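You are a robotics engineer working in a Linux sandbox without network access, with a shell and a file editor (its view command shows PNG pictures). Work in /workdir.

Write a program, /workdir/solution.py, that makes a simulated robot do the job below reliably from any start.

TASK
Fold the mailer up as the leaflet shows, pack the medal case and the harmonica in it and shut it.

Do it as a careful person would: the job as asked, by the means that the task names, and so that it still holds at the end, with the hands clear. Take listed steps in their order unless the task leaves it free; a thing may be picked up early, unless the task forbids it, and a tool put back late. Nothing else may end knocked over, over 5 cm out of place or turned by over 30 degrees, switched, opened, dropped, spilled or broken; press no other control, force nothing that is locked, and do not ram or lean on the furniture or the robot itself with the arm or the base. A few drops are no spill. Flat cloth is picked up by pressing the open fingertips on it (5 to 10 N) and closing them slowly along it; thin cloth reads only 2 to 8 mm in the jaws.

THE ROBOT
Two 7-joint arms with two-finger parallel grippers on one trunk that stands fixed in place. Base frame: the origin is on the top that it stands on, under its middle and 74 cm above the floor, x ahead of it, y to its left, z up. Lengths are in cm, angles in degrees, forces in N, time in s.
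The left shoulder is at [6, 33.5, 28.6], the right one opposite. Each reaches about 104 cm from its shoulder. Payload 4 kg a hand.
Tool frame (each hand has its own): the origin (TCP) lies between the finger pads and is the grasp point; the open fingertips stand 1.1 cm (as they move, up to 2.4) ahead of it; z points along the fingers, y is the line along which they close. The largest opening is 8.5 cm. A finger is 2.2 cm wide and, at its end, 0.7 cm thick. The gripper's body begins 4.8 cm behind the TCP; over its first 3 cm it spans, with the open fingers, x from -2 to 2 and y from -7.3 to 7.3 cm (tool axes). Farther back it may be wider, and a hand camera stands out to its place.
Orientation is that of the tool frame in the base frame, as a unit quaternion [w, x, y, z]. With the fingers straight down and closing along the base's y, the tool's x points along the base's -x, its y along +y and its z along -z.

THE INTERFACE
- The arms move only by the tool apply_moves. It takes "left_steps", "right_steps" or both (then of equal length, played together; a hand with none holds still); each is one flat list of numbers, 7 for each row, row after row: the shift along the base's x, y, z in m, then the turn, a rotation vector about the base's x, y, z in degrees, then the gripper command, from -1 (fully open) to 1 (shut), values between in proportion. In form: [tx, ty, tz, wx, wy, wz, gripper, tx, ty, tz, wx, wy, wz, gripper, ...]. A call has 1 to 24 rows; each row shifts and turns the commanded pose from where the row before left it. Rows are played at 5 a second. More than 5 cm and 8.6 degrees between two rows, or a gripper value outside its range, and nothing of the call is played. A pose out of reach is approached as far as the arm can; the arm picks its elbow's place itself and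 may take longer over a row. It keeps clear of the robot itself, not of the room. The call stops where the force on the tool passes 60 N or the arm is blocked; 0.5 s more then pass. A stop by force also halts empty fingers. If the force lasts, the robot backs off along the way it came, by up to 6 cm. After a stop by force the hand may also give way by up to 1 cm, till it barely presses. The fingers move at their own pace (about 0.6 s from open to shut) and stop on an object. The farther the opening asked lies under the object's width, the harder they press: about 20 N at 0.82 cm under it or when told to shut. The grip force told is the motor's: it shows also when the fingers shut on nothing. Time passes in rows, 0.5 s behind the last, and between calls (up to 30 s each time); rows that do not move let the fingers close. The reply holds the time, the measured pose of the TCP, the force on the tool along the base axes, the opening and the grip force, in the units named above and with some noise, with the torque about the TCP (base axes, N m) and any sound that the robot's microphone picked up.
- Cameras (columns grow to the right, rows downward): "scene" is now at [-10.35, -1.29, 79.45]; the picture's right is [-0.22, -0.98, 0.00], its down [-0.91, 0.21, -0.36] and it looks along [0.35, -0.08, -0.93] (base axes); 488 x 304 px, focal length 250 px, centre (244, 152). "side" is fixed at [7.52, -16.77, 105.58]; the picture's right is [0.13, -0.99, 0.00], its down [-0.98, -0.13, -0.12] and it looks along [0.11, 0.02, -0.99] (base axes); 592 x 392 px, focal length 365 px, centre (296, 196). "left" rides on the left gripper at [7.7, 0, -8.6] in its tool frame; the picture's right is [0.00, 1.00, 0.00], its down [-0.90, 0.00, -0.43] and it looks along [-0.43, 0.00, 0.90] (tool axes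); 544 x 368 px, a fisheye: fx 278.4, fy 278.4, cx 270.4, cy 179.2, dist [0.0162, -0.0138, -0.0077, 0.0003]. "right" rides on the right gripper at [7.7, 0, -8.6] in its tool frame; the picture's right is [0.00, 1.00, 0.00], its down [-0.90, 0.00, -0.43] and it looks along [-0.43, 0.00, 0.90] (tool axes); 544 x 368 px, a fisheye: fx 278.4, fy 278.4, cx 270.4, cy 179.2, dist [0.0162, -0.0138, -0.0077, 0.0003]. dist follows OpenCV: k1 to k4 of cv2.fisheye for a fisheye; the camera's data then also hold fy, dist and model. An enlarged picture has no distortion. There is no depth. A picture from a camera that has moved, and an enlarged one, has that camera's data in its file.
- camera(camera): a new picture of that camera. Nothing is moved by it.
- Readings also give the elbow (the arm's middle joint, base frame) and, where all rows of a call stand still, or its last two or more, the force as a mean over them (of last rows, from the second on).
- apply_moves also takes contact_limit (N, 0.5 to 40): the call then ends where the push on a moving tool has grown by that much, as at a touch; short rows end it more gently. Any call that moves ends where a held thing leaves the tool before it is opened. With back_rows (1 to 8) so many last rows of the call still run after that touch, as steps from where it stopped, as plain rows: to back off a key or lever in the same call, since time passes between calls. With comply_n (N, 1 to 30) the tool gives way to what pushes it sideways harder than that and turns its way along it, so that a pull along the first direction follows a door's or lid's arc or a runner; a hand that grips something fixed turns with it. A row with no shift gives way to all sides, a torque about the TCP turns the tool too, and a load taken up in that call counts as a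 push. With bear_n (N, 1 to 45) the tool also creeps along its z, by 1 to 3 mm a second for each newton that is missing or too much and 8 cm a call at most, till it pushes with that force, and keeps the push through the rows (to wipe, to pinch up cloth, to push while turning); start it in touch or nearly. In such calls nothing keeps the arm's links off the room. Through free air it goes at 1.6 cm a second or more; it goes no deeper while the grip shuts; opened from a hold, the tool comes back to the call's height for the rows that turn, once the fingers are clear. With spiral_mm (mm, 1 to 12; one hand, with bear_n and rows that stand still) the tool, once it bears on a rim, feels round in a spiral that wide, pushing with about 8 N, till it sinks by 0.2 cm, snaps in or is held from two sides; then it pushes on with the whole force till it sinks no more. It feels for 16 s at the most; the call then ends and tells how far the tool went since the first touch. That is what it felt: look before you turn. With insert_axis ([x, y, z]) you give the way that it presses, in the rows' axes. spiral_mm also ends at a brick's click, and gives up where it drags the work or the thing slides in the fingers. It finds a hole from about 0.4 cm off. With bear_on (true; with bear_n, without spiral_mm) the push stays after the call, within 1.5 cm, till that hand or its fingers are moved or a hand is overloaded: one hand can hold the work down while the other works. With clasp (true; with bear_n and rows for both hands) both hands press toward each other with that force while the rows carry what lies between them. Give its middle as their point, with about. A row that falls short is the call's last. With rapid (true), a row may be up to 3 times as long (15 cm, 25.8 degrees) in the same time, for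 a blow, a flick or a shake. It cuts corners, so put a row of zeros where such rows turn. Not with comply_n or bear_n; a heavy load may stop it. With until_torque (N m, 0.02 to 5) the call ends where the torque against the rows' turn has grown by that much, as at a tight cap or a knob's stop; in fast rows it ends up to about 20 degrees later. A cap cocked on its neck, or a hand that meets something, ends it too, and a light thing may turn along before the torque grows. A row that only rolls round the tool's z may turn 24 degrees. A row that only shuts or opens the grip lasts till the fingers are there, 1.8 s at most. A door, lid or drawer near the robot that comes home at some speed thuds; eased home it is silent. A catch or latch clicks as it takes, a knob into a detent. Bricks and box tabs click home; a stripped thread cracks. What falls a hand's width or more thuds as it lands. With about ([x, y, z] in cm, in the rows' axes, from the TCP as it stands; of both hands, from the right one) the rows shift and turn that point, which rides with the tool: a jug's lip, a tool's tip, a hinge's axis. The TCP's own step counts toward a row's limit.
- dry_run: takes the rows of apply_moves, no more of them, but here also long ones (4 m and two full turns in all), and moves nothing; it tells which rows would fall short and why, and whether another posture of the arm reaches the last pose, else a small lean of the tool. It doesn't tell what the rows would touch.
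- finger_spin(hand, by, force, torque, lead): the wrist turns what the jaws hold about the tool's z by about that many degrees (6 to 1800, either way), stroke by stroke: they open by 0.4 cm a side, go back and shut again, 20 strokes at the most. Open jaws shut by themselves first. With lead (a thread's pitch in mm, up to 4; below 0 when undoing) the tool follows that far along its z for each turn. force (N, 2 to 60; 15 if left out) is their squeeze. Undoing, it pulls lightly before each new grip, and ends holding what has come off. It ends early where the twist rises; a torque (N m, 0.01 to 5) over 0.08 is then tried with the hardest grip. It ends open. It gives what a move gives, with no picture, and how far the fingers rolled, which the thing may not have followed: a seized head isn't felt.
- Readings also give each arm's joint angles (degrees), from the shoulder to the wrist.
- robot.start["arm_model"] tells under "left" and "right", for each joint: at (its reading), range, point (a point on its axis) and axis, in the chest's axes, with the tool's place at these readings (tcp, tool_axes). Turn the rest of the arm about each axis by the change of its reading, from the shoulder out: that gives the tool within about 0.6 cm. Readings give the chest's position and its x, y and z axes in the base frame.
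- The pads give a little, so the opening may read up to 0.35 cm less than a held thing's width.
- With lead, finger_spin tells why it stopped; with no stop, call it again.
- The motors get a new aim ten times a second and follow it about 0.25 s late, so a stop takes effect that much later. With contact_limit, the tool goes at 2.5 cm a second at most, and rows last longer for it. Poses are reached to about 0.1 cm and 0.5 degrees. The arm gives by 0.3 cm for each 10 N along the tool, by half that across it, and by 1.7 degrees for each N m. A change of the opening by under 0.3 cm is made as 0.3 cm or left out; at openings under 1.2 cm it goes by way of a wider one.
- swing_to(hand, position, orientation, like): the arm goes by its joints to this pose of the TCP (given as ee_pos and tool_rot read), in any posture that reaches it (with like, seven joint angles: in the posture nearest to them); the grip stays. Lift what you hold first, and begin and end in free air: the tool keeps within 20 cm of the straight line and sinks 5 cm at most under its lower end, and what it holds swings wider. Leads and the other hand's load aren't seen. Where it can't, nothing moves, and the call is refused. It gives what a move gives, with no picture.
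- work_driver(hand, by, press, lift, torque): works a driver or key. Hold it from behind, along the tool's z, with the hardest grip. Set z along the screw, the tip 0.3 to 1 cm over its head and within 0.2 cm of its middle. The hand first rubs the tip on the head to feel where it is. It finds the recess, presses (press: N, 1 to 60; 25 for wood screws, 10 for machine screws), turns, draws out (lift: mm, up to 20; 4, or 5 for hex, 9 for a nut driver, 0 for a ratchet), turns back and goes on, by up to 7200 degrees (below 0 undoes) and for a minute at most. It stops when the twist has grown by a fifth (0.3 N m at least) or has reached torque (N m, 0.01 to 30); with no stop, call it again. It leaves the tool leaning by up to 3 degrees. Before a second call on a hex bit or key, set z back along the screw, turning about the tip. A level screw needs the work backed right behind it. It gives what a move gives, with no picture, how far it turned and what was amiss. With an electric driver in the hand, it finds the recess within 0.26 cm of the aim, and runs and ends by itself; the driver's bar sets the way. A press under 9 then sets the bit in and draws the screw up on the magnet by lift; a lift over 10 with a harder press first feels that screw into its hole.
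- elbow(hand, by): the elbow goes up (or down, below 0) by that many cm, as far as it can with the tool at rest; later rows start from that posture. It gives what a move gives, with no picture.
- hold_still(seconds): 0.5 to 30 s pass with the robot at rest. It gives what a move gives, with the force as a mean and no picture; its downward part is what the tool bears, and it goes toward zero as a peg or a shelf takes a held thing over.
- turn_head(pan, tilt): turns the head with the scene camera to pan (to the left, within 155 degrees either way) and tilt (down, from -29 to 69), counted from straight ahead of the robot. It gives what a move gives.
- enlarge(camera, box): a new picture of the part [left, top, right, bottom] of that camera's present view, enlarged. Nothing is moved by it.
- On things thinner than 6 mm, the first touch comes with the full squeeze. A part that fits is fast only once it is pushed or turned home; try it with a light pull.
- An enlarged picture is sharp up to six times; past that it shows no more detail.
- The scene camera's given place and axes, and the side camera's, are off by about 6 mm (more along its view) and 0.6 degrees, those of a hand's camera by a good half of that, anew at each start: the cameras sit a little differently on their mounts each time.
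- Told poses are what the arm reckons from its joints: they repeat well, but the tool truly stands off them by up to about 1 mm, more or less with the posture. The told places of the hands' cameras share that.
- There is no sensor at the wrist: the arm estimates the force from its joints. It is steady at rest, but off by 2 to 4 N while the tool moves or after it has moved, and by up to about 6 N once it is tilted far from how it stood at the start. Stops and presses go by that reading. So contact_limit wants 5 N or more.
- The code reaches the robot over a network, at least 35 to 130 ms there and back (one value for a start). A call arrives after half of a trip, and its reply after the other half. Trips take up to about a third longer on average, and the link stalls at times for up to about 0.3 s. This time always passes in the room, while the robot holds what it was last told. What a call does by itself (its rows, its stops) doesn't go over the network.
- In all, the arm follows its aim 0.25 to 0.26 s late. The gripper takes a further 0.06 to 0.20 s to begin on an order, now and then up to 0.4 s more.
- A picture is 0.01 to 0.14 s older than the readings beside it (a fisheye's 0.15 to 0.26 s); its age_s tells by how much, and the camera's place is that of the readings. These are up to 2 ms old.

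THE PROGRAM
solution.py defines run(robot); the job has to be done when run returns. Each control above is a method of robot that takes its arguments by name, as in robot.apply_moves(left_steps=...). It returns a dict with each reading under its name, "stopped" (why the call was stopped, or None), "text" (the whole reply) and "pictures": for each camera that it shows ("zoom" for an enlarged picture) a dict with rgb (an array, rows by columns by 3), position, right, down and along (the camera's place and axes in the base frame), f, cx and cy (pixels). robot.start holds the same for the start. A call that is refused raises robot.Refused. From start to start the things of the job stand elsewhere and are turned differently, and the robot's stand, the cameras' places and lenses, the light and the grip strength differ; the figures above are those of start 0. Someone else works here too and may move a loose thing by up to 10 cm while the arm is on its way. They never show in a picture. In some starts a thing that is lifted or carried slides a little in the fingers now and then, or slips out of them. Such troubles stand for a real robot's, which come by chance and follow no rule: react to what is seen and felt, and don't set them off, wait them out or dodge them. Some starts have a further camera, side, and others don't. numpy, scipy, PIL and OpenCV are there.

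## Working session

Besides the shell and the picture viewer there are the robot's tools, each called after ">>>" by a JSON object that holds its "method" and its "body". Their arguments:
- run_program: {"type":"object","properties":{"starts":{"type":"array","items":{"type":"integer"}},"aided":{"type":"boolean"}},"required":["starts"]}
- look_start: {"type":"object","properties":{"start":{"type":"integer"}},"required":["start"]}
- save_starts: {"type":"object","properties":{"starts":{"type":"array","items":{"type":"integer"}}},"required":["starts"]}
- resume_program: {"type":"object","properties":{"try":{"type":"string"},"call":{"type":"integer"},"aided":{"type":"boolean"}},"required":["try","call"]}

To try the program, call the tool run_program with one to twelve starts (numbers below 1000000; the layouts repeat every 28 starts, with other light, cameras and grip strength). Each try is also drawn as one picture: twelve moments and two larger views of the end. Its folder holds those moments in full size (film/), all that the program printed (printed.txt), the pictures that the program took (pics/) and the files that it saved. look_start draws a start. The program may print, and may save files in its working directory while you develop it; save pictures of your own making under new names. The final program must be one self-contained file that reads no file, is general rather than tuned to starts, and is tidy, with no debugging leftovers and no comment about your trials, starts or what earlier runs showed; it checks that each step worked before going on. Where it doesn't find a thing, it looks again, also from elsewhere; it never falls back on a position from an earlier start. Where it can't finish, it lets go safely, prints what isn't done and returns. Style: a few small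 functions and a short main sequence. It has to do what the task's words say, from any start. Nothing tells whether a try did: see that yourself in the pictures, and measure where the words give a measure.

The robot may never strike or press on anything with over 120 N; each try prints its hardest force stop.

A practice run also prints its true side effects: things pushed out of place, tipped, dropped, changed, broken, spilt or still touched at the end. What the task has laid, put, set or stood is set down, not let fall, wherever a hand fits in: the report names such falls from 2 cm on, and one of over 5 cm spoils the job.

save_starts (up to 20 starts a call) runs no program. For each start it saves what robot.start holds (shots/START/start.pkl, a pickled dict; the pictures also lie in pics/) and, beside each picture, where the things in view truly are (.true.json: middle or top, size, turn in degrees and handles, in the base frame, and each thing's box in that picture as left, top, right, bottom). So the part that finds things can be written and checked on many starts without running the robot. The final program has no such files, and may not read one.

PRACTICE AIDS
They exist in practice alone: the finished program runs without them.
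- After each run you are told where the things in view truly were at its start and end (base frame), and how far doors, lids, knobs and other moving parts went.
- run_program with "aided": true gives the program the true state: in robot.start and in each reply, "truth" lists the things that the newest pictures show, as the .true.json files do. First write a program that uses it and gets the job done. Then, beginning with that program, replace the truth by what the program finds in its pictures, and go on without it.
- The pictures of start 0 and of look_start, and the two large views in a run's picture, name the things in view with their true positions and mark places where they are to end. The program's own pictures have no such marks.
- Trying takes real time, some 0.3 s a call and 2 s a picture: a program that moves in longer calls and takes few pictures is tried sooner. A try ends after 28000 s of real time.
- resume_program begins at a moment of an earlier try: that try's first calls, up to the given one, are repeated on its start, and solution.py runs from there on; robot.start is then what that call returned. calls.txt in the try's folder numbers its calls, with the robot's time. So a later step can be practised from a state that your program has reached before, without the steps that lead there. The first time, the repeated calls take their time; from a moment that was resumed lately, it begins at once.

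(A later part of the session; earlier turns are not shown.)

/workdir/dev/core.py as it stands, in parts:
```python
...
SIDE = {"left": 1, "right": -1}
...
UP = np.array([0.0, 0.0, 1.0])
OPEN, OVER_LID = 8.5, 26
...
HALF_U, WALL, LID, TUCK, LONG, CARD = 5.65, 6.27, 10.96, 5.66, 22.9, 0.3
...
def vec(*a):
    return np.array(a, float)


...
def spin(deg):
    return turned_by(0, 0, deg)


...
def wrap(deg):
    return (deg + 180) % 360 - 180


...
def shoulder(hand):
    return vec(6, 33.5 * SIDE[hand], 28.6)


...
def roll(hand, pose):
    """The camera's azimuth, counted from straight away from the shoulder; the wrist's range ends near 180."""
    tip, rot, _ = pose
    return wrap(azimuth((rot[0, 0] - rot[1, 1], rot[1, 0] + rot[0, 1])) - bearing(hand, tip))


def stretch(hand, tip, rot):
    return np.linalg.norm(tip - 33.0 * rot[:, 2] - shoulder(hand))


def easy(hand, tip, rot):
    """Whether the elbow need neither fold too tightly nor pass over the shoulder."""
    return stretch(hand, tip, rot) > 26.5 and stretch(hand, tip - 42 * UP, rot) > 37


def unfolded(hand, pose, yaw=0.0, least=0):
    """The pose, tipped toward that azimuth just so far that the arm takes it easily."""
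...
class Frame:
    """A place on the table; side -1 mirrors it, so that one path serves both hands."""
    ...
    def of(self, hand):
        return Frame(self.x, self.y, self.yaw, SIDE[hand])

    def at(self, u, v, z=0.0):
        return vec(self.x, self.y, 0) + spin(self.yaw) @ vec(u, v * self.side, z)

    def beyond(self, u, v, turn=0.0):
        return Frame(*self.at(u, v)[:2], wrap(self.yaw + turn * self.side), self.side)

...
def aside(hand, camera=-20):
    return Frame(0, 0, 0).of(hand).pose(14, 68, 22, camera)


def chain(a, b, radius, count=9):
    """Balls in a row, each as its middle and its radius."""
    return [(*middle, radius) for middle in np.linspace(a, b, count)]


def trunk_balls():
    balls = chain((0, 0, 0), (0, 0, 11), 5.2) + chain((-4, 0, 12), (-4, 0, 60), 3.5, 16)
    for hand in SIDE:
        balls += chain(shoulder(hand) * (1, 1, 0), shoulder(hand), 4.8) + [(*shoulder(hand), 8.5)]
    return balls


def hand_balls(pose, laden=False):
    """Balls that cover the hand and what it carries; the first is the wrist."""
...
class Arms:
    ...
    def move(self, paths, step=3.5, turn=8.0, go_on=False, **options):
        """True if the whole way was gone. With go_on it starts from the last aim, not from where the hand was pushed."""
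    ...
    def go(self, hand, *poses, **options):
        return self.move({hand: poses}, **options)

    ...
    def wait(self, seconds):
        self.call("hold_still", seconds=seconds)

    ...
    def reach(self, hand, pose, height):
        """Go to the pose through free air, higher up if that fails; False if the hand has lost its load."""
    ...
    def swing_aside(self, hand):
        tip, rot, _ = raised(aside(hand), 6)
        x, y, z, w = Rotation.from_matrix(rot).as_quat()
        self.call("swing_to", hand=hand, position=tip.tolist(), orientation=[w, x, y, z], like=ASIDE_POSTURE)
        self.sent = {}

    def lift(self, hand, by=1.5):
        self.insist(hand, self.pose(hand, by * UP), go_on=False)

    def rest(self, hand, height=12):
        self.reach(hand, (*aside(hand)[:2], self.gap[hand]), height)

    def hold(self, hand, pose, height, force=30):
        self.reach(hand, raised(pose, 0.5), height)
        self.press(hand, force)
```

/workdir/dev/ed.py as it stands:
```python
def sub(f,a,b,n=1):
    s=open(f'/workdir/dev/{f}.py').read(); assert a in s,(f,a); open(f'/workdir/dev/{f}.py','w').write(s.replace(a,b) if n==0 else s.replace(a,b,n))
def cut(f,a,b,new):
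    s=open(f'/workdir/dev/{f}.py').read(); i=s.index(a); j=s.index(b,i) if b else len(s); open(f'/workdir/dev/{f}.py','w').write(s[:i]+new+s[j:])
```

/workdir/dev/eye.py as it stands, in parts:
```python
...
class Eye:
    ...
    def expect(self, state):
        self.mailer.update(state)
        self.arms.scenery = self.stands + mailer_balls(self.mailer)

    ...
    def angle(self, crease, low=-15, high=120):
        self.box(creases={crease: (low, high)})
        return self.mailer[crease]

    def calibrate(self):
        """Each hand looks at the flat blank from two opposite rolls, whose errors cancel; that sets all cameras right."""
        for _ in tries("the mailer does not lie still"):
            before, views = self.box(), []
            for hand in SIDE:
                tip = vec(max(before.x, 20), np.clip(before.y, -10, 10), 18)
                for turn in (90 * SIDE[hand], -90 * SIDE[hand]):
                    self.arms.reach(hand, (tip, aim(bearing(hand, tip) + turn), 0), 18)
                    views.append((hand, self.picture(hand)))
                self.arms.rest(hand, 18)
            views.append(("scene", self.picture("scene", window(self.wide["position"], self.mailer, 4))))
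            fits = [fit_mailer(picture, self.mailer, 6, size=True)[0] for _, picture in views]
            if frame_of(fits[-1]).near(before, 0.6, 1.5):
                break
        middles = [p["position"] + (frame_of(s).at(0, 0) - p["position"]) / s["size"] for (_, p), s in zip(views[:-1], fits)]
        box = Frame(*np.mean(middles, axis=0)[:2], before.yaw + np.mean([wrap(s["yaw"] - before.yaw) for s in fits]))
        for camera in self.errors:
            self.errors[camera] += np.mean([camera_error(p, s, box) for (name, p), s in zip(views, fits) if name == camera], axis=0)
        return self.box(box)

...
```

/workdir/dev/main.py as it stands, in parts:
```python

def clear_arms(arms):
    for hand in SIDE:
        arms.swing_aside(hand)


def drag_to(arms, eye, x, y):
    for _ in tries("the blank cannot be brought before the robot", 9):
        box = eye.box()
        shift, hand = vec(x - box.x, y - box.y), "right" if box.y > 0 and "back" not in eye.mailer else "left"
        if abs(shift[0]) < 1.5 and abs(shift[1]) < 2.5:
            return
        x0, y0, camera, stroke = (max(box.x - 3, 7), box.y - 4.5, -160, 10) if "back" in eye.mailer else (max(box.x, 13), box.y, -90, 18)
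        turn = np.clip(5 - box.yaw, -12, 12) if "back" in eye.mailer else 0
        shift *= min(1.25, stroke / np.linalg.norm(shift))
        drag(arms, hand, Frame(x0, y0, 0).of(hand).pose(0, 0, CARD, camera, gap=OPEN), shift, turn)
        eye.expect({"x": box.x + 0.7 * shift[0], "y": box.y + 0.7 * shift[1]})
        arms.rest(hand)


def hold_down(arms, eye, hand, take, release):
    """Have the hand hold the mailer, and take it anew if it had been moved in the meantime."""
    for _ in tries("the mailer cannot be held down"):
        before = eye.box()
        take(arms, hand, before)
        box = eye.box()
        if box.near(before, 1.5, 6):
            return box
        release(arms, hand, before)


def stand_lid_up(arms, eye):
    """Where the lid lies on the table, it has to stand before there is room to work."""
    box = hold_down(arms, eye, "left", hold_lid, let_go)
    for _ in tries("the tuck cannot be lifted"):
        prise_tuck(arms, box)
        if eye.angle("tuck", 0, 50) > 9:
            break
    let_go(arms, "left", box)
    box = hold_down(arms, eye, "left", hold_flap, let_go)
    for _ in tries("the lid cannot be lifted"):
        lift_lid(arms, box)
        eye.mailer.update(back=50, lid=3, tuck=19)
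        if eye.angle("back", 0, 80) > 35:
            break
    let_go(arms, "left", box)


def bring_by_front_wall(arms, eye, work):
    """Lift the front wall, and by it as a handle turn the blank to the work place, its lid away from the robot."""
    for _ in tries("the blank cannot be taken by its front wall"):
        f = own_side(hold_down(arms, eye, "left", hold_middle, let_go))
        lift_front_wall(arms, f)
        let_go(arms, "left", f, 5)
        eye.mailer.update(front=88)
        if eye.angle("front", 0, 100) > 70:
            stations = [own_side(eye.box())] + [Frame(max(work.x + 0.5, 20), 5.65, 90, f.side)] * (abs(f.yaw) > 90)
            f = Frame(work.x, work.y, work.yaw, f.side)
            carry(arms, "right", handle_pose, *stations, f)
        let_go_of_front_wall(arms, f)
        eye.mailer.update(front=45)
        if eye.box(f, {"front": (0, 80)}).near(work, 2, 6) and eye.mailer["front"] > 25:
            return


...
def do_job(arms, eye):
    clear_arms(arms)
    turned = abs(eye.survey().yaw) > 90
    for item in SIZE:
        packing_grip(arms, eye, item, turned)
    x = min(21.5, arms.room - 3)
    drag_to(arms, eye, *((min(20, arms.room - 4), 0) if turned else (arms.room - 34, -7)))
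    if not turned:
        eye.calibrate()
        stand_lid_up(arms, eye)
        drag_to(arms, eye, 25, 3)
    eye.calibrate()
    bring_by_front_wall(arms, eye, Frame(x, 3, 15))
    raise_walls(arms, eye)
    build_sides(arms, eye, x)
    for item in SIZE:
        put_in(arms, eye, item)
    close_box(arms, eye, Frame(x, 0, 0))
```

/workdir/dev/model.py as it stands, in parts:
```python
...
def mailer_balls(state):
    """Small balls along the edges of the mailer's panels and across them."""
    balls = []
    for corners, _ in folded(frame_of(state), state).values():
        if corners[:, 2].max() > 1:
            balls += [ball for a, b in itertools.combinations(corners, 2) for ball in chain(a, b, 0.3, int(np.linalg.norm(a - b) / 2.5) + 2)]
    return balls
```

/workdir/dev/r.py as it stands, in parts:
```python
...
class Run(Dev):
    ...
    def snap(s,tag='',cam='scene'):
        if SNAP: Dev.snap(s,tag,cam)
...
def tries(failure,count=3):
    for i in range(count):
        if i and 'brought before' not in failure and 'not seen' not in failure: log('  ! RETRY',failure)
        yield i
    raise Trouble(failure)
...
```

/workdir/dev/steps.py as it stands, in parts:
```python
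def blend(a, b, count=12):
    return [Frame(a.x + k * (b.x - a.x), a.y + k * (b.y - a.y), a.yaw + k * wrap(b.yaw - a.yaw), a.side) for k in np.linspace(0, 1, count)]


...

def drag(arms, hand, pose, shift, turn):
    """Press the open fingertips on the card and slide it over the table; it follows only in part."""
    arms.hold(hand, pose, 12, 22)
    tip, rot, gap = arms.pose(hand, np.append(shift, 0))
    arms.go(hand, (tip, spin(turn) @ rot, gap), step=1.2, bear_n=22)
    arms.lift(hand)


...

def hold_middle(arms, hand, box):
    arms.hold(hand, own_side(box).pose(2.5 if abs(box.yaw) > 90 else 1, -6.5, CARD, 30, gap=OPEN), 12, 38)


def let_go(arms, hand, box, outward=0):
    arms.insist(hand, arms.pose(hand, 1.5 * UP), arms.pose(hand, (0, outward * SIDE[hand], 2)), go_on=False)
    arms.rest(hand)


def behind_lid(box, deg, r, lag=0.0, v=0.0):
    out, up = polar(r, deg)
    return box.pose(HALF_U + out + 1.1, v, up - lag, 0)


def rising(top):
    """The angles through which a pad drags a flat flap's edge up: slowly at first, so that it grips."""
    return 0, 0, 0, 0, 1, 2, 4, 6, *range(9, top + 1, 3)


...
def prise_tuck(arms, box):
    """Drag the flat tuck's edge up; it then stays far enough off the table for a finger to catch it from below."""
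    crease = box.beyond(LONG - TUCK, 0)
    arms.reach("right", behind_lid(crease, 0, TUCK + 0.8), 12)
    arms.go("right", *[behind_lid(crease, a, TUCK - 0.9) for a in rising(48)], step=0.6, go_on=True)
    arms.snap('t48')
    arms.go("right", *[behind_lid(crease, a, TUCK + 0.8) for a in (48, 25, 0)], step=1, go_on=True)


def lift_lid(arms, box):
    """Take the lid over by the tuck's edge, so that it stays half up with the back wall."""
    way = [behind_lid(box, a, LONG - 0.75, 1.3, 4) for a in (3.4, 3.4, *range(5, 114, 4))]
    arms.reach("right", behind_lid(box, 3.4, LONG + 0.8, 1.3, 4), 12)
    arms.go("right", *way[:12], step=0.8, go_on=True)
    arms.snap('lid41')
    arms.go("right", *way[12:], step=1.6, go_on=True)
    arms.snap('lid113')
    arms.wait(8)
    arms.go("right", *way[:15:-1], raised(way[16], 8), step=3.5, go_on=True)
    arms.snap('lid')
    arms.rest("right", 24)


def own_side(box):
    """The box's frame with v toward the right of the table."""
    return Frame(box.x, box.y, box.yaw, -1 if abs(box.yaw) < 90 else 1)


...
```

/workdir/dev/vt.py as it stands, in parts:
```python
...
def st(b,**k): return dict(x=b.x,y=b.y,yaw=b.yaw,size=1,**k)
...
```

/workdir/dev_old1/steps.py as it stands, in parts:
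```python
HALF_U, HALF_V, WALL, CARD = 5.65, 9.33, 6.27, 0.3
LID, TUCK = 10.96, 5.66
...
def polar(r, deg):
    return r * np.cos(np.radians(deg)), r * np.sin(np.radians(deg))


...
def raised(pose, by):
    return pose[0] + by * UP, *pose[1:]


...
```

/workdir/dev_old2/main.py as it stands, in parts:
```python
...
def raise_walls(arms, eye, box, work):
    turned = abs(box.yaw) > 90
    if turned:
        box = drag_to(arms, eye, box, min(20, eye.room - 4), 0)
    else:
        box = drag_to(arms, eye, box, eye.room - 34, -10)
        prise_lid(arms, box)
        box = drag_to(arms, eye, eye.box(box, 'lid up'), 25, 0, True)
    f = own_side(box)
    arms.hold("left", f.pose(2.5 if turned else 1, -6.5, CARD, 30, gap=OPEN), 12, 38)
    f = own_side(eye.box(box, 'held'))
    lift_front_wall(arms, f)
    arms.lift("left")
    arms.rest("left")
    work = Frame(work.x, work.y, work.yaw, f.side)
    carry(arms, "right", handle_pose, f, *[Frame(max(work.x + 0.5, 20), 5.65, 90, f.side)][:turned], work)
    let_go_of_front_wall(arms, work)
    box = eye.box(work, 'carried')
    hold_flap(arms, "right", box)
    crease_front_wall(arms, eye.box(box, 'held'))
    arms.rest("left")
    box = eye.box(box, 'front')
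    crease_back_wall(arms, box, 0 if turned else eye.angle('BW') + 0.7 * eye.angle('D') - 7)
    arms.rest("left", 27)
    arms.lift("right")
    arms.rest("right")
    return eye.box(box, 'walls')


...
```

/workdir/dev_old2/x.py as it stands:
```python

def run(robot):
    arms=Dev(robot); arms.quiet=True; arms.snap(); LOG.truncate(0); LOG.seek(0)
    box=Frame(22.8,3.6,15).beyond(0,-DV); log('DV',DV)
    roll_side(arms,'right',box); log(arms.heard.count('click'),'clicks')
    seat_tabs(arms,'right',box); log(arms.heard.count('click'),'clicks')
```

```bash
cd /workdir
cut -c1-230 runs/108_start22/log.txt; grep -E "drag_to|stand_lid" runs/108_start13/log.txt runs/108_start3/log.txt runs/107_start2/log.txt runs/106_start2/log.txt | cut -c1-200
```

```text
#3 t19 clear_arms box=(6.1,17.5,-178.0,0) meda=(13.5,-17.8,1.0,-157.0,0) harm=(-0.3,53.5,1.0,-5.0,0)
#19 t50 FIND meda (14.2,-18.4,23) err(0.69,-0.60,-0.0) z1.0 tilt0
#19 t50 FIND harm (-0.5,53.4,-5) err(-0.21,-0.11,-0.0) z1.0 tilt0
room 22.0 stands 0
#25 t68 SEES right True meda (13.0,-17.7,24) err(-0.47,0.14,1.5) z1.0 tilt0
#35 t82 SEES right False meda (13.0,-17.7,24) err(0.83,34.94,84.5) z1.0 tilt0
  ! RETRY the way of the right hand is blocked
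  ! reach again right ['g', 'packing_grip', 'rest']
#53 t116 FIND meda (12.0,-52.4,120) err(-0.16,0.25,-0.5) z1.0 tilt0
  ! RETRY the medal case is not put aside
#54 t116 packing_grip meda=(12.2,-52.6,1.0,120.0,0)
#54 t116 packing_grip 
#55 t116 EYE drag_to x1 (7.1,17.6,-178.7) err(0.97,0.11,-0.7)
#68 t147 EYE drag_to x2 (14.8,5.6,172.3) err(1.03,-0.13,-0.7)
#79 t172 EYE drag_to x1 (18.0,0.4,171.0) err(0.99,-0.32,-1.0)
#80 t172 drag_to FW=-2 LFE=1 box=(17.0,0.7,172.0,0)
CAL err(0.12,-0.01,-0.4) {'scene': [-0.1, 0.83, 1.51, 0.6], 'left': [-0.05, 0.17, 0.74, 0.1], 'right': [0.09, -0.14, 0.45, -0.4]}
  ! stretch left 24.1
#123 t=281 l[23.9, 38.2, 12.0] F[0, -2, -1] g8.5 j-65,74,-111,134,51,94,8 sw92 e22,70,41
#126 t288 EYE bring_by_front_wall x1 (17.2,0.7,171.6) err(0.16,-0.05,-0.4) front=57/-2
#131 t300 EYE bring_by_front_wall x1 (17.1,0.7,171.6) err(0.12,-0.05,-0.4) front=-2/-2
  ! RETRY the blank cannot be taken by its front wall
  ! stretch left 23.8
#145 t=345 l[24.0, 38.0, 12.0] F[-1, 0, -1] g8.5 j-65,73,-110,134,51,93,8 sw91 e22,70,42
#148 t352 EYE bring_by_front_wall x1 (17.1,0.7,171.6) err(0.18,-0.05,-0.4) front=57/-2
#153 t364 EYE bring_by_front_wall x1 (17.1,0.7,171.7) err(0.18,-0.01,-0.3) front=-1/-2
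  ! RETRY the blank cannot be taken by its front wall
  ! stretch left 23.8
#167 t=409 l[23.9, 38.1, 12.0] F[-1, -2, -1] g8.5 j-64,73,-111,134,51,93,7 sw92 e22,70,41
#170 t416 EYE bring_by_front_wall x1 (17.0,0.7,171.7) err(0.14,-0.08,-0.3) front=56/-2
#175 t428 EYE bring_by_front_wall x1 (17.0,0.7,171.6) err(0.11,-0.08,-0.4) front=-1/-2
Trouble: the blank cannot be taken by its front wall ['run', 'do_job', 'g', 'bring_by_front_wall', 'tries']
runs/108_start13/log.txt:#67 t134 EYE drag_to x1 (2.5,-16.0,8.4) err(-0.50,0.80,-0.6)
runs/108_start13/log.txt:#80 t169 EYE drag_to x1 (-1.1,-8.9,11.4) err(-0.38,0.64,-0.6)
runs/108_start13/log.txt:#81 t169 drag_to LDW=1 RBE=1 RDW=1 box=(-0.7,-9.5,12.0,0)
runs/108_start13/log.txt:#126 t276 EYE stand_lid_up x1 (-0.5,-9.5,11.5) err(0.22,-0.01,-0.5) tuck=10/18
runs/108_start13/log.txt:#148 t341 EYE stand_lid_up x1 (-0.5,-9.5,11.5) err(0.17,0.02,-0.5) back=19/15
runs/108_start13/log.txt:#159 t382 EYE stand_lid_up x1 (-0.5,-9.5,11.5) err(0.19,0.04,-0.5) back=21/16
runs/108_start13/log.txt:#170 t425 EYE! stand_lid_up x1 (-0.5,-9.5,11.4) err(0.28,0.05,-0.6) back=20/17
runs/108_start13/log.txt:Trouble: the lid cannot be lifted ['run', 'do_job', 'g', 'stand_lid_up', 'tries']
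runs/108_start3/log.txt:#44 t99 EYE drag_to x1 (13.0,-17.4,3.2) err(1.16,-1.69,0.2)
runs/108_start3/log.txt:#56 t127 EYE drag_to x1 (5.3,-10.1,-1.8) err(1.12,-1.65,0.2)
runs/108_start3/log.txt:#69 t151 EYE drag_to x1 (3.3,-7.2,-2.3) err(1.09,-1.61,-0.3)
runs/108_start3/log.txt:#70 t151 drag_to box=(2.2,-5.6,-2.0,0)
runs/108_start3/log.txt:#111 t244 EYE stand_lid_up x1 (2.3,-5.6,-2.1) err(0.14,0.02,-0.1) tuck=15/16
runs/108_start3/log.txt:Trouble: the way of the right hand is blocked ['run', 'do_job', 'g', 'stand_lid_up', 'lift_lid', 'rest', 'reach', 'tries']
runs/107_start2/log.txt:#149 t343 EYE drag_to x2 (13.5,-6.2,18.8) err(0.00,-0.17,-0.2) back=46/50
runs/107_start2/log.txt:#162 t373 EYE drag_to x2 (21.5,-2.2,25.7) err(-0.09,-0.15,-0.3) back=44/48
runs/107_start2/log.txt:#172 t402 EYE! drag_to x1 (25.7,0.3,27.7) err(-0.19,-0.21,-0.3) back=46/50
runs/107_start2/log.txt:#173 t402 drag_to BW=50 LDW=-1 RFE=1 TF=19 box=(25.9,0.5,28.0,0) meda=(18.3,57.8,1.0,0.0,0) harm=(20.6,-46.7,1.0,-51.0,0)
runs/106_start2/log.txt:#57 t125 drag_to box=(5.8,-8.7,9.0,0)
runs/106_start2/log.txt:#103 t230 EYE stand_lid_up x1 (5.9,-8.8,8.9) err(0.07,-0.09,-0.1) tuck=11/17
runs/106_start2/log.txt:#128 t294 EYE stand_lid_up x1 (5.8,-8.7,8.8) err(0.10,-0.13,-0.2) back=52/55
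runs/106_start2/log.txt:#133 t308 stand_lid_up 
runs/106_start2/log.txt:#170 t390 drag_to BW=38 LIW=0 LWT=0 RBE=1 RFE=1 box=(24.4,0.9,12.0,0)
```

```bash
cd /workdir && python3 - <<'E'
exec(open('/workdir/dev/ed.py').read())
cut('steps','def drag(','def hold_middle','''def drag(arms, hand, poses):
    """Press the open fingertips on the card and slide it over the table; it follows only in part."""
    arms.hold(hand, poses[0], 12, 22)
    arms.go(hand, *poses[1:], step=1.2, bear_n=22)
    arms.lift(hand)


def flap_pose(hand, box, u=0, gap=OPEN):
    pose = box.of(hand).pose(u, 19.5, CARD, 90, gap=gap)
    return pose if easy(hand, *pose[:2]) else unfolded(hand, pose, box.yaw - 90 * SIDE[hand])


def hold_flap(arms, hand, box):
    arms.hold(hand, flap_pose(hand, box), 9, 38)


''')
cut('steps','def behind_lid','def rising','''def behind_lid(box, deg, r, lag=0.0, camera=0, lean=0):
    out, up = polar(r, deg)
    return box.pose(HALF_U + out + 1.1, 0, up - lag, camera, lean)


''')
sub('steps','crease = box.beyond(LONG - TUCK, 0)','crease = box.beyond(LONG - TUCK, -3)')
cut('steps','def lift_lid','def own_side','''def lift_lid(arms, box, start):
    """Take the lid over by the tuck's edge as far as the post allows; it stays up at less than half of that."""
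    top = np.interp(HALF_U + box.at(0, 0) @ spin(box.yaw)[:, 0], (2, 5.3, 16), (40, 88, 120))
    f, first = box.beyond(0, -1.5), max(start, 3.4)
    way = [behind_lid(f, a, LONG - 0.75, 1.3, 180, np.interp(a, (60, 110), (0, 18))) for a in (first, *np.linspace(first, top, 26))]
    arms.reach("right", behind_lid(f, first, LONG + 1, 1.3, 180), 12 if start < 5 else 24)
    arms.go("right", *way[:10], step=0.8, go_on=True)
    arms.snap('lid41')
    arms.go("right", *way[10:], step=1.6, go_on=True)
    arms.snap('lid top')
    arms.wait(8)
    arms.go("right", *way[:11:-1], raised(way[12], 6), step=3.5, go_on=True)
    arms.snap('lid')
    arms.rest("right", 24)


''')
cut('main','def clear_arms','def hold_down','''def clear_arms(arms):
    arms.move({hand: [arms.pose(hand, (40 - arms.pose(hand)[0][2]) * UP)] for hand in SIDE})
    for hand in SIDE:
        arms.swing_aside(hand)


def drag_to(arms, eye, x, y, yaw=None):
    for _ in tries("the blank cannot be brought before the robot", 10):
        box, lid_up = eye.box(), "back" in eye.mailer
        shift, turn = vec(x - box.x, y - box.y), 0 if yaw is None else wrap(yaw - box.yaw)
        if abs(shift[0]) < 1 and abs(shift[1]) < 2 and abs(turn) < 5:
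            return
        hand = "right" if box.y > 0 and not lid_up else "left"
        shift *= min(1.25, (10 if lid_up else 18) / np.linalg.norm(shift))
        way = blend(box, Frame(box.x + shift[0], box.y + shift[1], box.yaw + np.clip(1.3 * turn, -15, 15)), 5)
        u = polar(max(13 - box.x, 0), box.yaw)[0]
        drag(arms, hand, [flap_pose(hand, f, -1, 7) if lid_up else f.pose(u, 0, CARD, -90 * SIDE[hand] - box.yaw, gap=OPEN) for f in way])
        eye.expect({"x": way[3].x, "y": way[3].y})
        arms.rest(hand)


''')
cut('main','def stand_lid_up','def bring_by_front_wall','''def stand_lid_up(arms, eye):
    """Where the lid lies on the table, it is lifted by stages, each of which gives room to draw the blank off the post."""
    drag_to(arms, eye, min(arms.room - 32.5, 1), -7, -5)
    box = hold_down(arms, eye, "left", hold_lid, let_go)
    for _ in tries("the tuck cannot be lifted"):
        prise_tuck(arms, box)
        if eye.angle("tuck", 0, 50) > 7:
            break
    let_go(arms, "left", box)
    for _ in tries("the lid cannot be lifted", 4):
        box = hold_down(arms, eye, "left", hold_flap, let_go)
        lift_lid(arms, box, eye.mailer.get("back", 0))
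        eye.mailer.update(back=45, lid=3, tuck=19)
        back = eye.angle("back", 0, 80)
        let_go(arms, "left", box)
        if back > 48:
            return drag_to(arms, eye, min(arms.room - 8, 25), 3, 5)
        drag_to(arms, eye, min(arms.room - 33 + back / 3, 11), -7, -5)


''')
cut('main','    drag_to(arms, eye, *((min','    eye.calibrate()\n    bring','''    if turned:
        drag_to(arms, eye, min(20, arms.room - 8), 0)
    else:
        eye.calibrate()
        stand_lid_up(arms, eye)
''')
sub('main','    x = min(21.5, arms.room - 3)\n','')
sub('main','    eye.calibrate()\n    bring','    eye.calibrate()\n    x = min(21.5, arms.room - 3)\n    bring')
sub('core','raised(aside(hand), 6)','raised(aside(hand), 16)')
sub('eye','''        for camera in self.errors:
            self.errors''','''        self.arms.room += box.x - before.x
        for camera in self.errors:
            self.errors''')
E
cat > /tmp/d.py <<'E'
exec(open('/workdir/dev/vt.py').read())
exec(open('/workdir/dev/steps.py').read())
def arm(hand,pose):
    b=hand_balls(pose); w=b[0,:3]+15*UP
    return [*b,*chain(w,0.4*w+0.6*(shoulder(hand)+15*UP),5,4)]
def clr(balls,ob):
    balls=np.array(balls); ob=np.array(ob); return (cdist(balls[:,:3],ob[:,:3])-balls[:,3:]-ob[:,3]).min()
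T=trunk_balls()
for x,y,yaw in [(0,-7,-5),(-1,-9,0),(1,-5,-10),(1,-9,-10),(11,-7,-5),(10,-5,0),(12,-9,-10),(6,-7,-5)]:
    box=Frame(x,y,yaw); h=flap_pose('left',box); H=arm('left',h)
    top = np.interp(HALF_U + box.at(0, 0) @ spin(box.yaw)[:, 0], (2, 5.3, 16), (40, 88, 120))
    f=box.beyond(0,-1.5); way=[behind_lid(f, a, LONG - 0.75, 1.3, 180, np.interp(a, (60, 110), (0, 18))) for a in np.linspace(3,top,20)]
    print((x,y,yaw),'top',round(top),'holder-trunk',round(clr(hand_balls(h),T),1),'lean',round(np.degrees(np.arccos(-h[1][2,2]))),'lifter-trunk',round(min(clr(arm('right',p),T[:25]) for p in way),1),'lifter-holder',round(min(clr(arm('right',p),H) for p in way),1),'roll',[round(roll('right',way[i])) for i in(0,-1)],'stretch',round(min(stretch('right',*p[:2]) for p in way)),round(min(stretch('right',p[0]-42*UP,p[1]) for p in way)),
      'holder-mailer',round(min(clr(hand_balls(h)[:14],mailer_balls(st(box,back=a,tuck=19))) for a in np.linspace(20,top,8)),1))
for x,y,yaw in [(0,-7,-5),(5,-7,-5),(11,-7,-5),(16,-3,0),(21,0,3),(25,3,5),(28,5,5)]:
    box=Frame(x,y,yaw); h=flap_pose('left',box,-1,7); print((x,y),'lean',round(np.degrees(np.arccos(-h[1][2,2]))),round(clr(hand_balls(h),T),1),round(clr(hand_balls(h),mailer_balls(st(box,back=55,tuck=19))),1))
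E
python3 /tmp/d.py
```

```text
(0, -7, -5) top 91 holder-trunk -0.2 lean 9 lifter-trunk 4.0 lifter-holder 7.2 roll [130, 86] stretch 32 30 holder-mailer 2.3
(-1, -9, 0) top 79 holder-trunk -1.1 lean 4 lifter-trunk 7.2 lifter-holder 12.0 roll [134, 100] stretch 32 30 holder-mailer 3.1
(1, -5, -10) top 95 holder-trunk 1.5 lean 12 lifter-trunk 2.2 lifter-holder 5.1 roll [126, 79] stretch 32 31 holder-mailer 1.1
(1, -9, -10) top 97 holder-trunk -0.6 lean 5 lifter-trunk 5.2 lifter-holder 8.2 roll [132, 77] stretch 30 28 holder-mailer 1.6
(11, -7, -5) top 120 holder-trunk 6.5 lean 8 lifter-trunk 4.6 lifter-holder 5.8 roll [141, 86] stretch 34 34 holder-mailer -1.2
(10, -5, 0) top 119 holder-trunk 5.4 lean 13 lifter-trunk 3.3 lifter-holder 3.2 roll [141, 90] stretch 36 36 holder-mailer -2.1
(12, -9, -10) top 120 holder-trunk 7.6 lean 2 lifter-trunk 6.2 lifter-holder 8.3 roll [142, 84] stretch 32 32 holder-mailer -0.0
(6, -7, -5) top 109 holder-trunk 2.6 lean 9 lifter-trunk 4.1 lifter-holder 5.3 roll [137, 84] stretch 34 32 holder-mailer -1.1
(0, -7) lean 8 -0.1 4.4
(5, -7) lean 10 1.2 4.3
(11, -7) lean 9 5.7 4.3
(16, -3) lean 14 8.2 4.0
(21, 0) lean 15 8.7 4.0
(25, 3) lean 16 9.1 3.9
(28, 5) lean 14 10.0 4.0
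```

```bash
cd /workdir && python3 - <<'E'
exec(open('/workdir/dev/ed.py').read())
sub('main','1), -7, -5)','1), -6, -5)')
sub('main','11), -7, -5)','11), -7, -5)')
sub('steps','LONG - TUCK, -3)','LONG - TUCK, -4)')
E
echo "" > dev/x.py; dev/mk model see eye items steps lid main r x; python3 -c "import ast;ast.parse(open('/workdir/solution.py').read())"
```

```text
(no output)
```

>>> {"method": "run_program", "body": {"starts": [13,9,0,47], "aided": true}}

```text
start 13: the program ran to its end; ended at 457 s after 219 calls; force stops 0; side effects: none; picture: runs/109_start13/film.png
truly, at the start (base frame, cm): mailer middle [3.0, -16.8, 0.2], turned -81.0 degrees; medal case middle [16.2, 8.4, 1.0], turned 24.0 degrees; mailer inside top [3.4, -16.7, 0.3], turned -81.0 degrees; harmonica middle [17.9, -37.8, 1.0], turned -71.0 degrees; dock leaflet middle [46.9, -40.0, 13.3], turned 90.0 degrees; desktop drive middle [69.0, -51.0, 8.4], turned 180.0 degrees; desktop drive middle [69.0, -44.0, 8.4], turned 0.0 degrees; mailer leaflet middle [41.8, 13.1, 13.3], turned -96.0 degrees; drive holder middle [69.0, -47.5, 1.5], turned 90.0 degrees; mailer tuck flap middle [28.4, -12.9, 0.2], turned to -0.0 degrees (shut 90.0, open 0.0); mailer left lid wing middle [18.7, -3.8, 0.2], turned to 0.0 degrees (shut 90.0, open 0.0); mailer lid middle [20.2, -14.2, 0.2], turned to -0.0 degrees (shut 90.0, open 0.0); laptop drive middle [66.0, 6.0, 6.0], turned 0.0 degrees; laptop drive middle [66.0, 12.0, 6.0], turned 180.0 degrees; mailer right lid wing middle [21.9, -24.6, 0.2], turned to 0.0 degrees (shut 90.0, open 0.0); mailer left back ear middle [9.8, -4.1, 0.2], turned to 0.0 degrees (shut 90.0, open 0.0)
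truly, at the end (base frame, cm): mailer middle [0.9, -8.3, 0.2], turned -86.0 degrees; medal case middle [10.3, 60.0, 1.0], turned 0.0 degrees; mailer inside top [1.3, -8.3, 0.3], turned -86.0 degrees; harmonica middle [28.0, -46.0, 1.0], turned -119.0 degrees; fan vane middle [26.5, 63.7, 3.0], turned 90.0 degrees; fan vane middle [33.5, 63.7, 3.0], turned 90.0 degrees; fan vane middle [26.5, 51.3, 3.0], turned -90.0 degrees; vane holder middle [33.5, 57.5, 1.3], turned -90.0 degrees; fan vane middle [33.5, 51.3, 3.0], turned -90.0 degrees; pyramid base middle [31.0, 85.0, 1.1], turned -90.0 degrees; fan vane middle [40.5, 63.7, 3.0], turned 90.0 degrees; fan vane middle [40.5, 51.3, 3.0], turned -90.0 degrees
truly, parts that move: mailer tuck flap turns from 90 (shut) to 0 (open) degrees: -0 at the start, -0 to 0.4 on the way, 0.4 at the end; mailer left lid wing turns from 90 (shut) to 0 (open) degrees: 0 at the start, 0 to 1.1 on the way, 1 at the end; mailer lid turns from 90 (shut) to 0 (open) degrees: -0 at the start, -0 to -0 on the way, 0 at the end; mailer right lid wing turns from 90 (shut) to 0 (open) degrees: 0 at the start, 0 to 0.9 on the way, 0.9 at the end; mailer left back ear turns from 90 (shut) to 0 (open) degrees: 0 at the start, 0 to 1.1 on the way, 1 at the end; mailer right inner wall turns from 90 (shut) to 0 (open) degrees: 0 at the start, 0 to 0 on the way, 0 at the end; mailer right wall top turns from 90 (shut) to 0 (open) degrees: 0 at the start, 0 to 0 on the way, -0 at the end; mailer left inner wall turns from 90 (shut) to 0 (open) degrees: 0 at the start, 0 to 0 on the way, -0 at the end

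start 9: the program ran to its end; ended at 504 s after 241 calls; force stops 0; side effects: none; picture: runs/109_start9/film.png
truly, at the start (base frame, cm): mailer middle [13.6, -1.1, 0.2], turned -99.0 degrees; medal case middle [18.5, 29.3, 1.0], turned 4.0 degrees; mailer inside top [14.0, -1.2, 0.3], turned -99.0 degrees; harmonica middle [16.6, -34.7, 1.0], turned -72.0 degrees; mailer leaflet middle [44.5, 22.6, 13.3], turned -70.0 degrees; dock leaflet middle [51.9, -25.0, 13.3], turned 90.0 degrees; mailer left lid wing middle [32.5, 6.4, 0.2], turned to 0.0 degrees (shut 90.0, open 0.0); mailer left back ear middle [24.0, 8.8, 0.2], turned to 0.0 degrees (shut 90.0, open 0.0); mailer tuck flap middle [39.0, -5.3, 0.2], turned to -0.0 degrees (shut 90.0, open 0.0); laptop drive middle [71.0, 21.0, 6.0], turned 0.0 degrees; mailer lid middle [30.8, -4.0, 0.2], turned to -0.0 degrees (shut 90.0, open 0.0); desktop drive middle [74.0, -29.0, 8.4], turned 0.0 degrees; laptop drive middle [71.0, 27.0, 6.0], turned 180.0 degrees; desktop drive middle [74.0, -36.0, 8.4], turned 180.0 degrees; mailer left inner wall middle [16.7, 18.0, 0.2], turned to 0.0 degrees (shut 90.0, open 0.0); mailer left wall top middle [16.1, 14.6, 0.2], turned to 0.0 degrees (shut 90.0, open 0.0)
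truly, at the end (base frame, cm): mailer middle [13.1, -1.4, 0.2], turned -99.0 degrees; medal case middle [28.3, -41.9, 1.0], turned 1.0 degrees; mailer inside top [13.5, -1.5, 0.3], turned -99.0 degrees; harmonica middle [24.0, 41.8, 1.0], turned -90.0 degrees; fan vane middle [31.5, 66.3, 3.0], turned -90.0 degrees; fan vane middle [31.5, 78.7, 3.0], turned 90.0 degrees; fan vane middle [38.5, 66.3, 3.0], turned -90.0 degrees; vane holder middle [38.5, 72.5, 1.3], turned -90.0 degrees; fan vane middle [38.5, 78.7, 3.0], turned 90.0 degrees; fan vane middle [45.5, 66.3, 3.0], turned -90.0 degrees; fan vane middle [45.5, 78.7, 3.0], turned 90.0 degrees; pyramid base middle [36.0, 100.0, 1.1], turned -90.0 degrees
truly, parts that move: mailer left lid wing turns from 90 (shut) to 0 (open) degrees: 0 at the start, 0 to 0 on the way, 0 at the end; mailer left back ear turns from 90 (shut) to 0 (open) degrees: 0 at the start, 0 to 0 on the way, 0 at the end; mailer tuck flap turns from 90 (shut) to 0 (open) degrees: -0 at the start, -0 to -0 on the way, -0 at the end; mailer lid turns from 90 (shut) to 0 (open) degrees: -0 at the start, -0 to -0 on the way, -0 at the end; mailer left inner wall turns from 90 (shut) to 0 (open) degrees: 0 at the start, 0 to 0 on the way, -0 at the end; mailer left wall top turns from 90 (shut) to 0 (open) degrees: 0 at the start, 0 to 0 on the way, -0 at the end; mailer right inner wall turns from 90 (shut) to 0 (open) degrees: 0 at the start, 0 to 0 on the way, -0 at the end; mailer right lid wing turns from 90 (shut) to 0 (open) degrees: 0 at the start, 0 to 0 on the way, 0 at the end

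start 0: the program ran to its end; ended at 415 s after 212 calls; force stops 0; side effects: none; picture: runs/109_start0/film.png
truly, at the start (base frame, cm): mailer middle [17.3, 1.6, 0.2], turned 104.0 degrees; medal case middle [20.3, -32.7, 1.0], turned -5.0 degrees; mailer inside top [17.0, 1.5, 0.3], turned 104.0 degrees; harmonica middle [0.8, 17.5, 1.0], turned 19.0 degrees; mailer front wall middle [25.8, 3.8, 0.2], turned to 0.0 degrees (shut 90.0, open 0.0); mailer right front ear middle [22.9, 14.9, 0.2], turned to -0.0 degrees (shut 90.0, open 0.0); mailer left front ear middle [28.6, -7.3, 0.2], turned to -0.0 degrees (shut 90.0, open 0.0); mailer right outer wall middle [14.2, 13.7, 0.2], turned to -0.0 degrees (shut 90.0, open 0.0); mailer right wall top middle [13.3, 17.1, 0.2], turned to 0.0 degrees (shut 90.0, open 0.0); mailer left inner wall middle [22.2, -17.2, 0.2], turned to 0.0 degrees (shut 90.0, open 0.0); mailer right inner wall middle [12.5, 20.4, 0.2], turned to 0.0 degrees (shut 90.0, open 0.0); mailer left wall top middle [21.3, -13.8, 0.2], turned to 0.0 degrees (shut 90.0, open 0.0); mailer left outer wall middle [20.5, -10.5, 0.2], turned to -0.0 degrees (shut 90.0, open 0.0)
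truly, at the end (base frame, cm): mailer middle [17.3, 1.6, 0.2], turned 104.0 degrees; medal case middle [21.9, -45.9, 1.0], turned -60.0 degrees; mailer inside top [17.0, 1.5, 0.3], turned 104.0 degrees; harmonica middle [0.8, 17.5, 1.0], turned 19.0 degrees; fan vane middle [-6.5, -71.3, 3.0], turned 90.0 degrees; fan vane middle [-6.5, -83.7, 3.0], turned -90.0 degrees; fan vane middle [-13.5, -71.3, 3.0], turned 90.0 degrees; vane holder middle [-13.5, -77.5, 1.3], turned 90.0 degrees; fan vane middle [-13.5, -83.7, 3.0], turned -90.0 degrees; fan vane middle [-20.5, -71.3, 3.0], turned 90.0 degrees; fan vane middle [-20.5, -83.7, 3.0], turned -90.0 degrees
truly, parts that move: mailer front wall turns from 90 (shut) to 0 (open) degrees: 0 at the start, 0 to 0 on the way, 0 at the end; mailer right front ear turns from 90 (shut) to 0 (open) degrees: -0 at the start, -0 to -0 on the way, -0 at the end; mailer left front ear turns from 90 (shut) to 0 (open) degrees: -0 at the start, -0 to -0 on the way, -0 at the end; mailer right outer wall turns from 90 (shut) to 0 (open) degrees: -0 at the start, -0 to -0 on the way, -0 at the end; mailer right wall top turns from 90 (shut) to 0 (open) degrees: 0 at the start, 0 to 0 on the way, 0 at the end; mailer left inner wall turns from 90 (shut) to 0 (open) degrees: 0 at the start, 0 to 0 on the way, 0 at the end; mailer right inner wall turns from 90 (shut) to 0 (open) degrees: 0 at the start, 0 to 0 on the way, 0 at the end; mailer left wall top turns from 90 (shut) to 0 (open) degrees: 0 at the start, 0 to 0 on the way, 0 at the end

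start 47: the program ran to its end; ended at 790 s after 321 calls; force stops 0; side effects: none; picture: runs/109_start47/film.png
truly, at the start (base frame, cm): mailer middle [20.2, -0.4, 0.2], turned 63.0 degrees; medal case middle [16.4, -39.7, 1.0], turned -122.0 degrees; mailer inside top [19.9, -0.2, 0.3], turned 63.0 degrees; harmonica middle [28.0, 41.8, 1.0], turned 156.0 degrees; mailer right inner wall middle [29.1, 16.8, 0.2], turned to 0.0 degrees (shut 90.0, open 0.0); mailer right wall top middle [27.5, 13.8, 0.2], turned to 0.0 degrees (shut 90.0, open 0.0); mailer right front ear middle [33.2, 5.8, 0.2], turned to -0.0 degrees (shut 90.0, open 0.0); mailer right outer wall middle [25.9, 10.7, 0.2], turned to -0.0 degrees (shut 90.0, open 0.0); mailer front wall middle [28.0, -4.4, 0.2], turned to 0.0 degrees (shut 90.0, open 0.0); mailer right back ear middle [17.8, 13.8, 0.2], turned to 0.0 degrees (shut 90.0, open 0.0); mailer left front ear middle [22.7, -14.6, 0.2], turned to -0.0 degrees (shut 90.0, open 0.0); mailer right lid wing middle [9.5, 16.9, 0.2], turned to 0.0 degrees (shut 90.0, open 0.0); mailer left outer wall middle [14.5, -11.6, 0.2], turned to -0.0 degrees (shut 90.0, open 0.0); mailer back wall middle [12.4, 3.6, 0.2], turned to -0.0 degrees (shut 90.0, open 0.0); mailer left wall top middle [12.9, -14.7, 0.2], turned to 0.0 degrees (shut 90.0, open 0.0); mailer left inner wall middle [11.4, -17.7, 0.2], turned to 0.0 degrees (shut 90.0, open 0.0)
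truly, at the end (base frame, cm): mailer middle [21.5, -0.2, 0.2], turned -91.0 degrees; medal case middle [16.4, -39.7, 1.0], turned -122.0 degrees; mailer inside top [21.9, -0.2, 0.3], turned -91.0 degrees; harmonica middle [28.0, 41.8, 1.0], turned 156.0 degrees; fan vane middle [-1.5, -66.3, 3.0], turned 90.0 degrees; fan vane middle [-1.5, -78.7, 3.0], turned -90.0 degrees; mailer right lid wing middle [26.5, -10.8, 12.0], turned to -0.2 degrees (shut 90.0, open 0.0); fan vane middle [-8.5, -66.3, 3.0], turned 90.0 degrees; vane holder middle [-8.5, -72.5, 1.3], turned 90.0 degrees; fan vane middle [-8.5, -78.7, 3.0], turned -90.0 degrees; mailer tuck flap middle [25.7, -0.2, 20.1], turned to 0.6 degrees (shut 90.0, open 0.0); mailer right wall top middle [21.3, -9.2, 6.5], turned to 86.9 degrees (shut 90.0, open 0.0); fan vane middle [-15.5, -66.3, 3.0], turned 90.0 degrees; fan vane middle [-15.5, -78.7, 3.0], turned -90.0 degrees; mailer right outer wall middle [21.3, -9.5, 3.3], turned to 89.6 degrees (shut 90.0, open 0.0); mailer lid middle [26.6, -0.2, 11.9], turned to 7.0 degrees (shut 90.0, open 0.0)
truly, parts that move: mailer right inner wall turns from 90 (shut) to 0 (open) degrees: 0 at the start, 0 to 109.4 on the way, 92.5 at the end; mailer right wall top turns from 90 (shut) to 0 (open) degrees: 0 at the start, -2.5 to 97.9 on the way, 86.9 at the end; mailer right front ear turns from 90 (shut) to 0 (open) degrees: -0 at the start, -21.4 to 155.9 on the way, 89.5 at the end; mailer right outer wall turns from 90 (shut) to 0 (open) degrees: -0 at the start, -0.1 to 90.5 on the way, 89.6 at the end; mailer front wall turns from 90 (shut) to 0 (open) degrees: 0 at the start, 0 to 145.8 on the way, 90.6 at the end; mailer right back ear turns from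 90 (shut) to 0 (open) degrees: 0 at the start, -24.1 to 156.6 on the way, 89.5 at the end; mailer left front ear turns from 90 (shut) to 0 (open) degrees: -0 at the start, -21.4 to 164.7 on the way, 90 at the end; mailer right lid wing turns from 90 (shut) to 0 (open) degrees: 0 at the start, -0.2 to 0 on the way, -0.2 at the end
```

```bash
cd /workdir; dev/sm 4
```

```text
== 109_start0
  ! RETRY the medal case is not put aside
#52 t99 SEES right False harm (-0.3,17.7,19) err(-1.11,0.20,-0.0) z1.0 tilt0
#54 t101 SEES right False harm (-0.3,17.7,19) err(-1.11,0.20,-0.0) z1.0 tilt0
  ! RETRY the harmonica is not put aside
#79 t155 SEES right False harm (-0.3,17.8,18) err(-1.05,0.26,-1.0) z1.0 tilt0
#81 t157 SEES right False harm (-0.3,17.8,18) err(-1.05,0.26,-1.0) z1.0 tilt0
  ! RETRY the harmonica is not put aside
#108 t211 SEES right False harm (-0.3,17.7,19) err(-1.11,0.20,-0.0) z1.0 tilt0
#110 t212 SEES right False harm (-0.3,17.7,19) err(-1.11,0.20,-0.0) z1.0 tilt0
  ! RETRY the harmonica is not put aside
#136 t265 SEES right False harm (-0.2,17.8,18) err(-0.99,0.26,-0.5) z1.0 tilt0
#138 t267 SEES right False harm (-0.2,17.8,18) err(-0.99,0.26,-0.5) z1.0 tilt0
  ! RETRY the harmonica is not put aside
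#164 t320 SEES right False harm (-0.3,17.8,18) err(-1.05,0.26,-1.0) z1.0 tilt0
#166 t321 SEES right False harm (-0.3,17.8,18) err(-1.05,0.26,-1.0) z1.0 tilt0
  ! RETRY the harmonica is not put aside
#192 t376 SEES right False harm (-0.3,17.7,19) err(-1.11,0.20,-0.0) z1.0 tilt0
#194 t377 SEES right False harm (-0.3,17.7,19) err(-1.11,0.20,-0.0) z1.0 tilt0
Trouble: the harmonica is not put aside ['run', 'do_job', 'g', 'packing_grip', 'tries']
== 109_start9
  ! RETRY the medal case is not put aside
#60 t111 SEES right False harm (16.4,-34.5,107) err(-0.10,0.56,-9.0) z1.0 tilt0
  ! RETRY the harmonica is not put aside
  ! RETRY the harmonica is not put aside
CAL err(0.01,-0.11,-0.2) 
#138 t=273 l[13.2, -1.5, 0.2] F[5, 4, 19] g8.6 j69,38,-14,124,28,20,-17 sw10 e16,9,62 left hand OOR: row 1 (row 1: the arm would meet the robot's body; short by 0.2 cm and 0.0 degrees)
#149 t=298 l[13.1, -1.4, 0.3] F[6, 5, 21] g8.6 j68,38,-15,124,29,21,-17 sw10 e16,9,62 left hand OOR: row 1 (row 1: the arm would meet the robot's body; short by 0.4 cm and 0.0 degrees)
#160 t=323 l[13.0, -1.5, 0.2] F[5, 6, 21] g8.6 j68,38,-15,124,30,20,-18 sw10 e16,9,62 left hand OOR: row 1 (row 1: the arm would meet the robot's body; short by 0.4 cm and 0.0 degrees)
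#171 t=348 l[13.1, -1.6, 0.3] F[4, 5, 22] g8.6 j67,39,-16,124,30,21,-17 sw11 e17,9,62 left hand OOR: row 1 (row 1: the arm would meet the robot's body; short by 0.6 cm and 0.0 degrees)
#182 t=373 l[13.0, -1.5, 0.2] F[4, 4, 20] g8.6 j67,39,-16,124,31,21,-19 sw11 e17,9,62 left hand OOR: row 1 (row 1: the arm would meet the robot's body; short by 0.6 cm and 0.0 degrees)
#193 t=396 l[13.0, -1.4, 0.3] F[6, 4, 21] g8.6 j67,39,-16,124,31,21,-19 sw11 e17,9,62 left hand OOR: row 1 (row 1: the arm would meet the robot's body; short by 0.6 cm and 0.0 degrees)
#204 t=420 l[13.1, -1.5, 0.2] F[5, 5, 21] g8.6 j66,39,-17,124,30,21,-18 sw11 e17,9,62 left hand OOR: row 1 (row 1: the arm would meet the robot's body; short by 0.6 cm and 0.0 degrees)
#215 t=444 l[13.0, -1.5, 0.3] F[5, 5, 20] g8.6 j67,39,-16,124,31,21,-19 sw11 e17,9,62 left hand OOR: row 1 (row 1: the arm would meet the robot's body; short by 0.6 cm and 0.0 degrees)
#226 t=470 l[13.0, -1.6, 0.3] F[4, 5, 22] g8.6 j66,39,-17,124,31,21,-19 sw12 e17,9,62 left hand OOR: row 1 (row 1: the arm would meet the robot's body; short by 0.6 cm and 0.0 degrees)
#237 t=495 l[13.0, -1.6, 0.2] F[4, 4, 20] g8.6 j67,39,-16,124,31,21,-19 sw11 e17,9,61 left hand OOR: row 1 (row 1: the arm would meet the robot's body; short by 0.6 cm and 0.0 degrees)
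Trouble: the blank cannot be brought before the robot ['run', 'do_job', 'g', 'stand_lid_up', 'g', 'drag_to', 'tries']
== 109_start13
  ! RETRY the medal case is not put aside
  ! RETRY the harmonica is not put aside
CAL err(0.16,0.03,-0.4) 
#106 t=219 l[10.8, -7.5, 0.0] F[2, -10, 20] g8.8 j73,42,-15,115,24,26,-4 sw11 e15,6,60 left hand OOR: row 10 (row 10: the arm would meet the robot's body; short by 0.4 cm and 0.0 degrees)
Trouble: the blank cannot be brought before the robot ['run', 'do_job', 'g', 'stand_lid_up', 'g', 'drag_to', 'tries']
== 109_start47
CAL err(-0.02,0.11,0.1) 
#141 t=373 r[30.6, -10.6, 8.6] F[0, -2, 0] g0.0 j-55,90,-82,128,51,39,145 sw86 e29,-68,29
#317 t=781 l[17.7, -38.5, 8.0] F[1, 1, 0] g8.2 j70,59,-11,55,-6,53,-130 sw11 e19,-1,51 left hand OOR: row 16 (row 16: the arm would meet the robot's body; short by 3.5 cm and 0.0 degrees)
  ! RETRY the way of the left hand is blocked
#320 t=787 l[17.7, -38.5, 8.3] F[0, -1, 0] g8.2 j72,58,-5,55,-12,54,-126 sw7 e18,-1,51 left hand OOR: row 9 (row 9: the arm would meet the robot's body; short by 0.4 cm and 0.0 degrees)
  ! RETRY the way of the left hand is blocked
#321 t=790 l[22.7, -30.3, 34.1] F[0, 0, 0] g8.2 j73,56,-1,7,-4,112,-134 sw14 e17,0,52 left hand OOR: row 10 (row 10: the arm is stretched; short by 0.2 cm and 6.0 degrees)
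Trouble: the way of the left hand is blocked ['run', 'do_job', 'g', 'put_in', 'pick_up', 'reach', 'tries']
```

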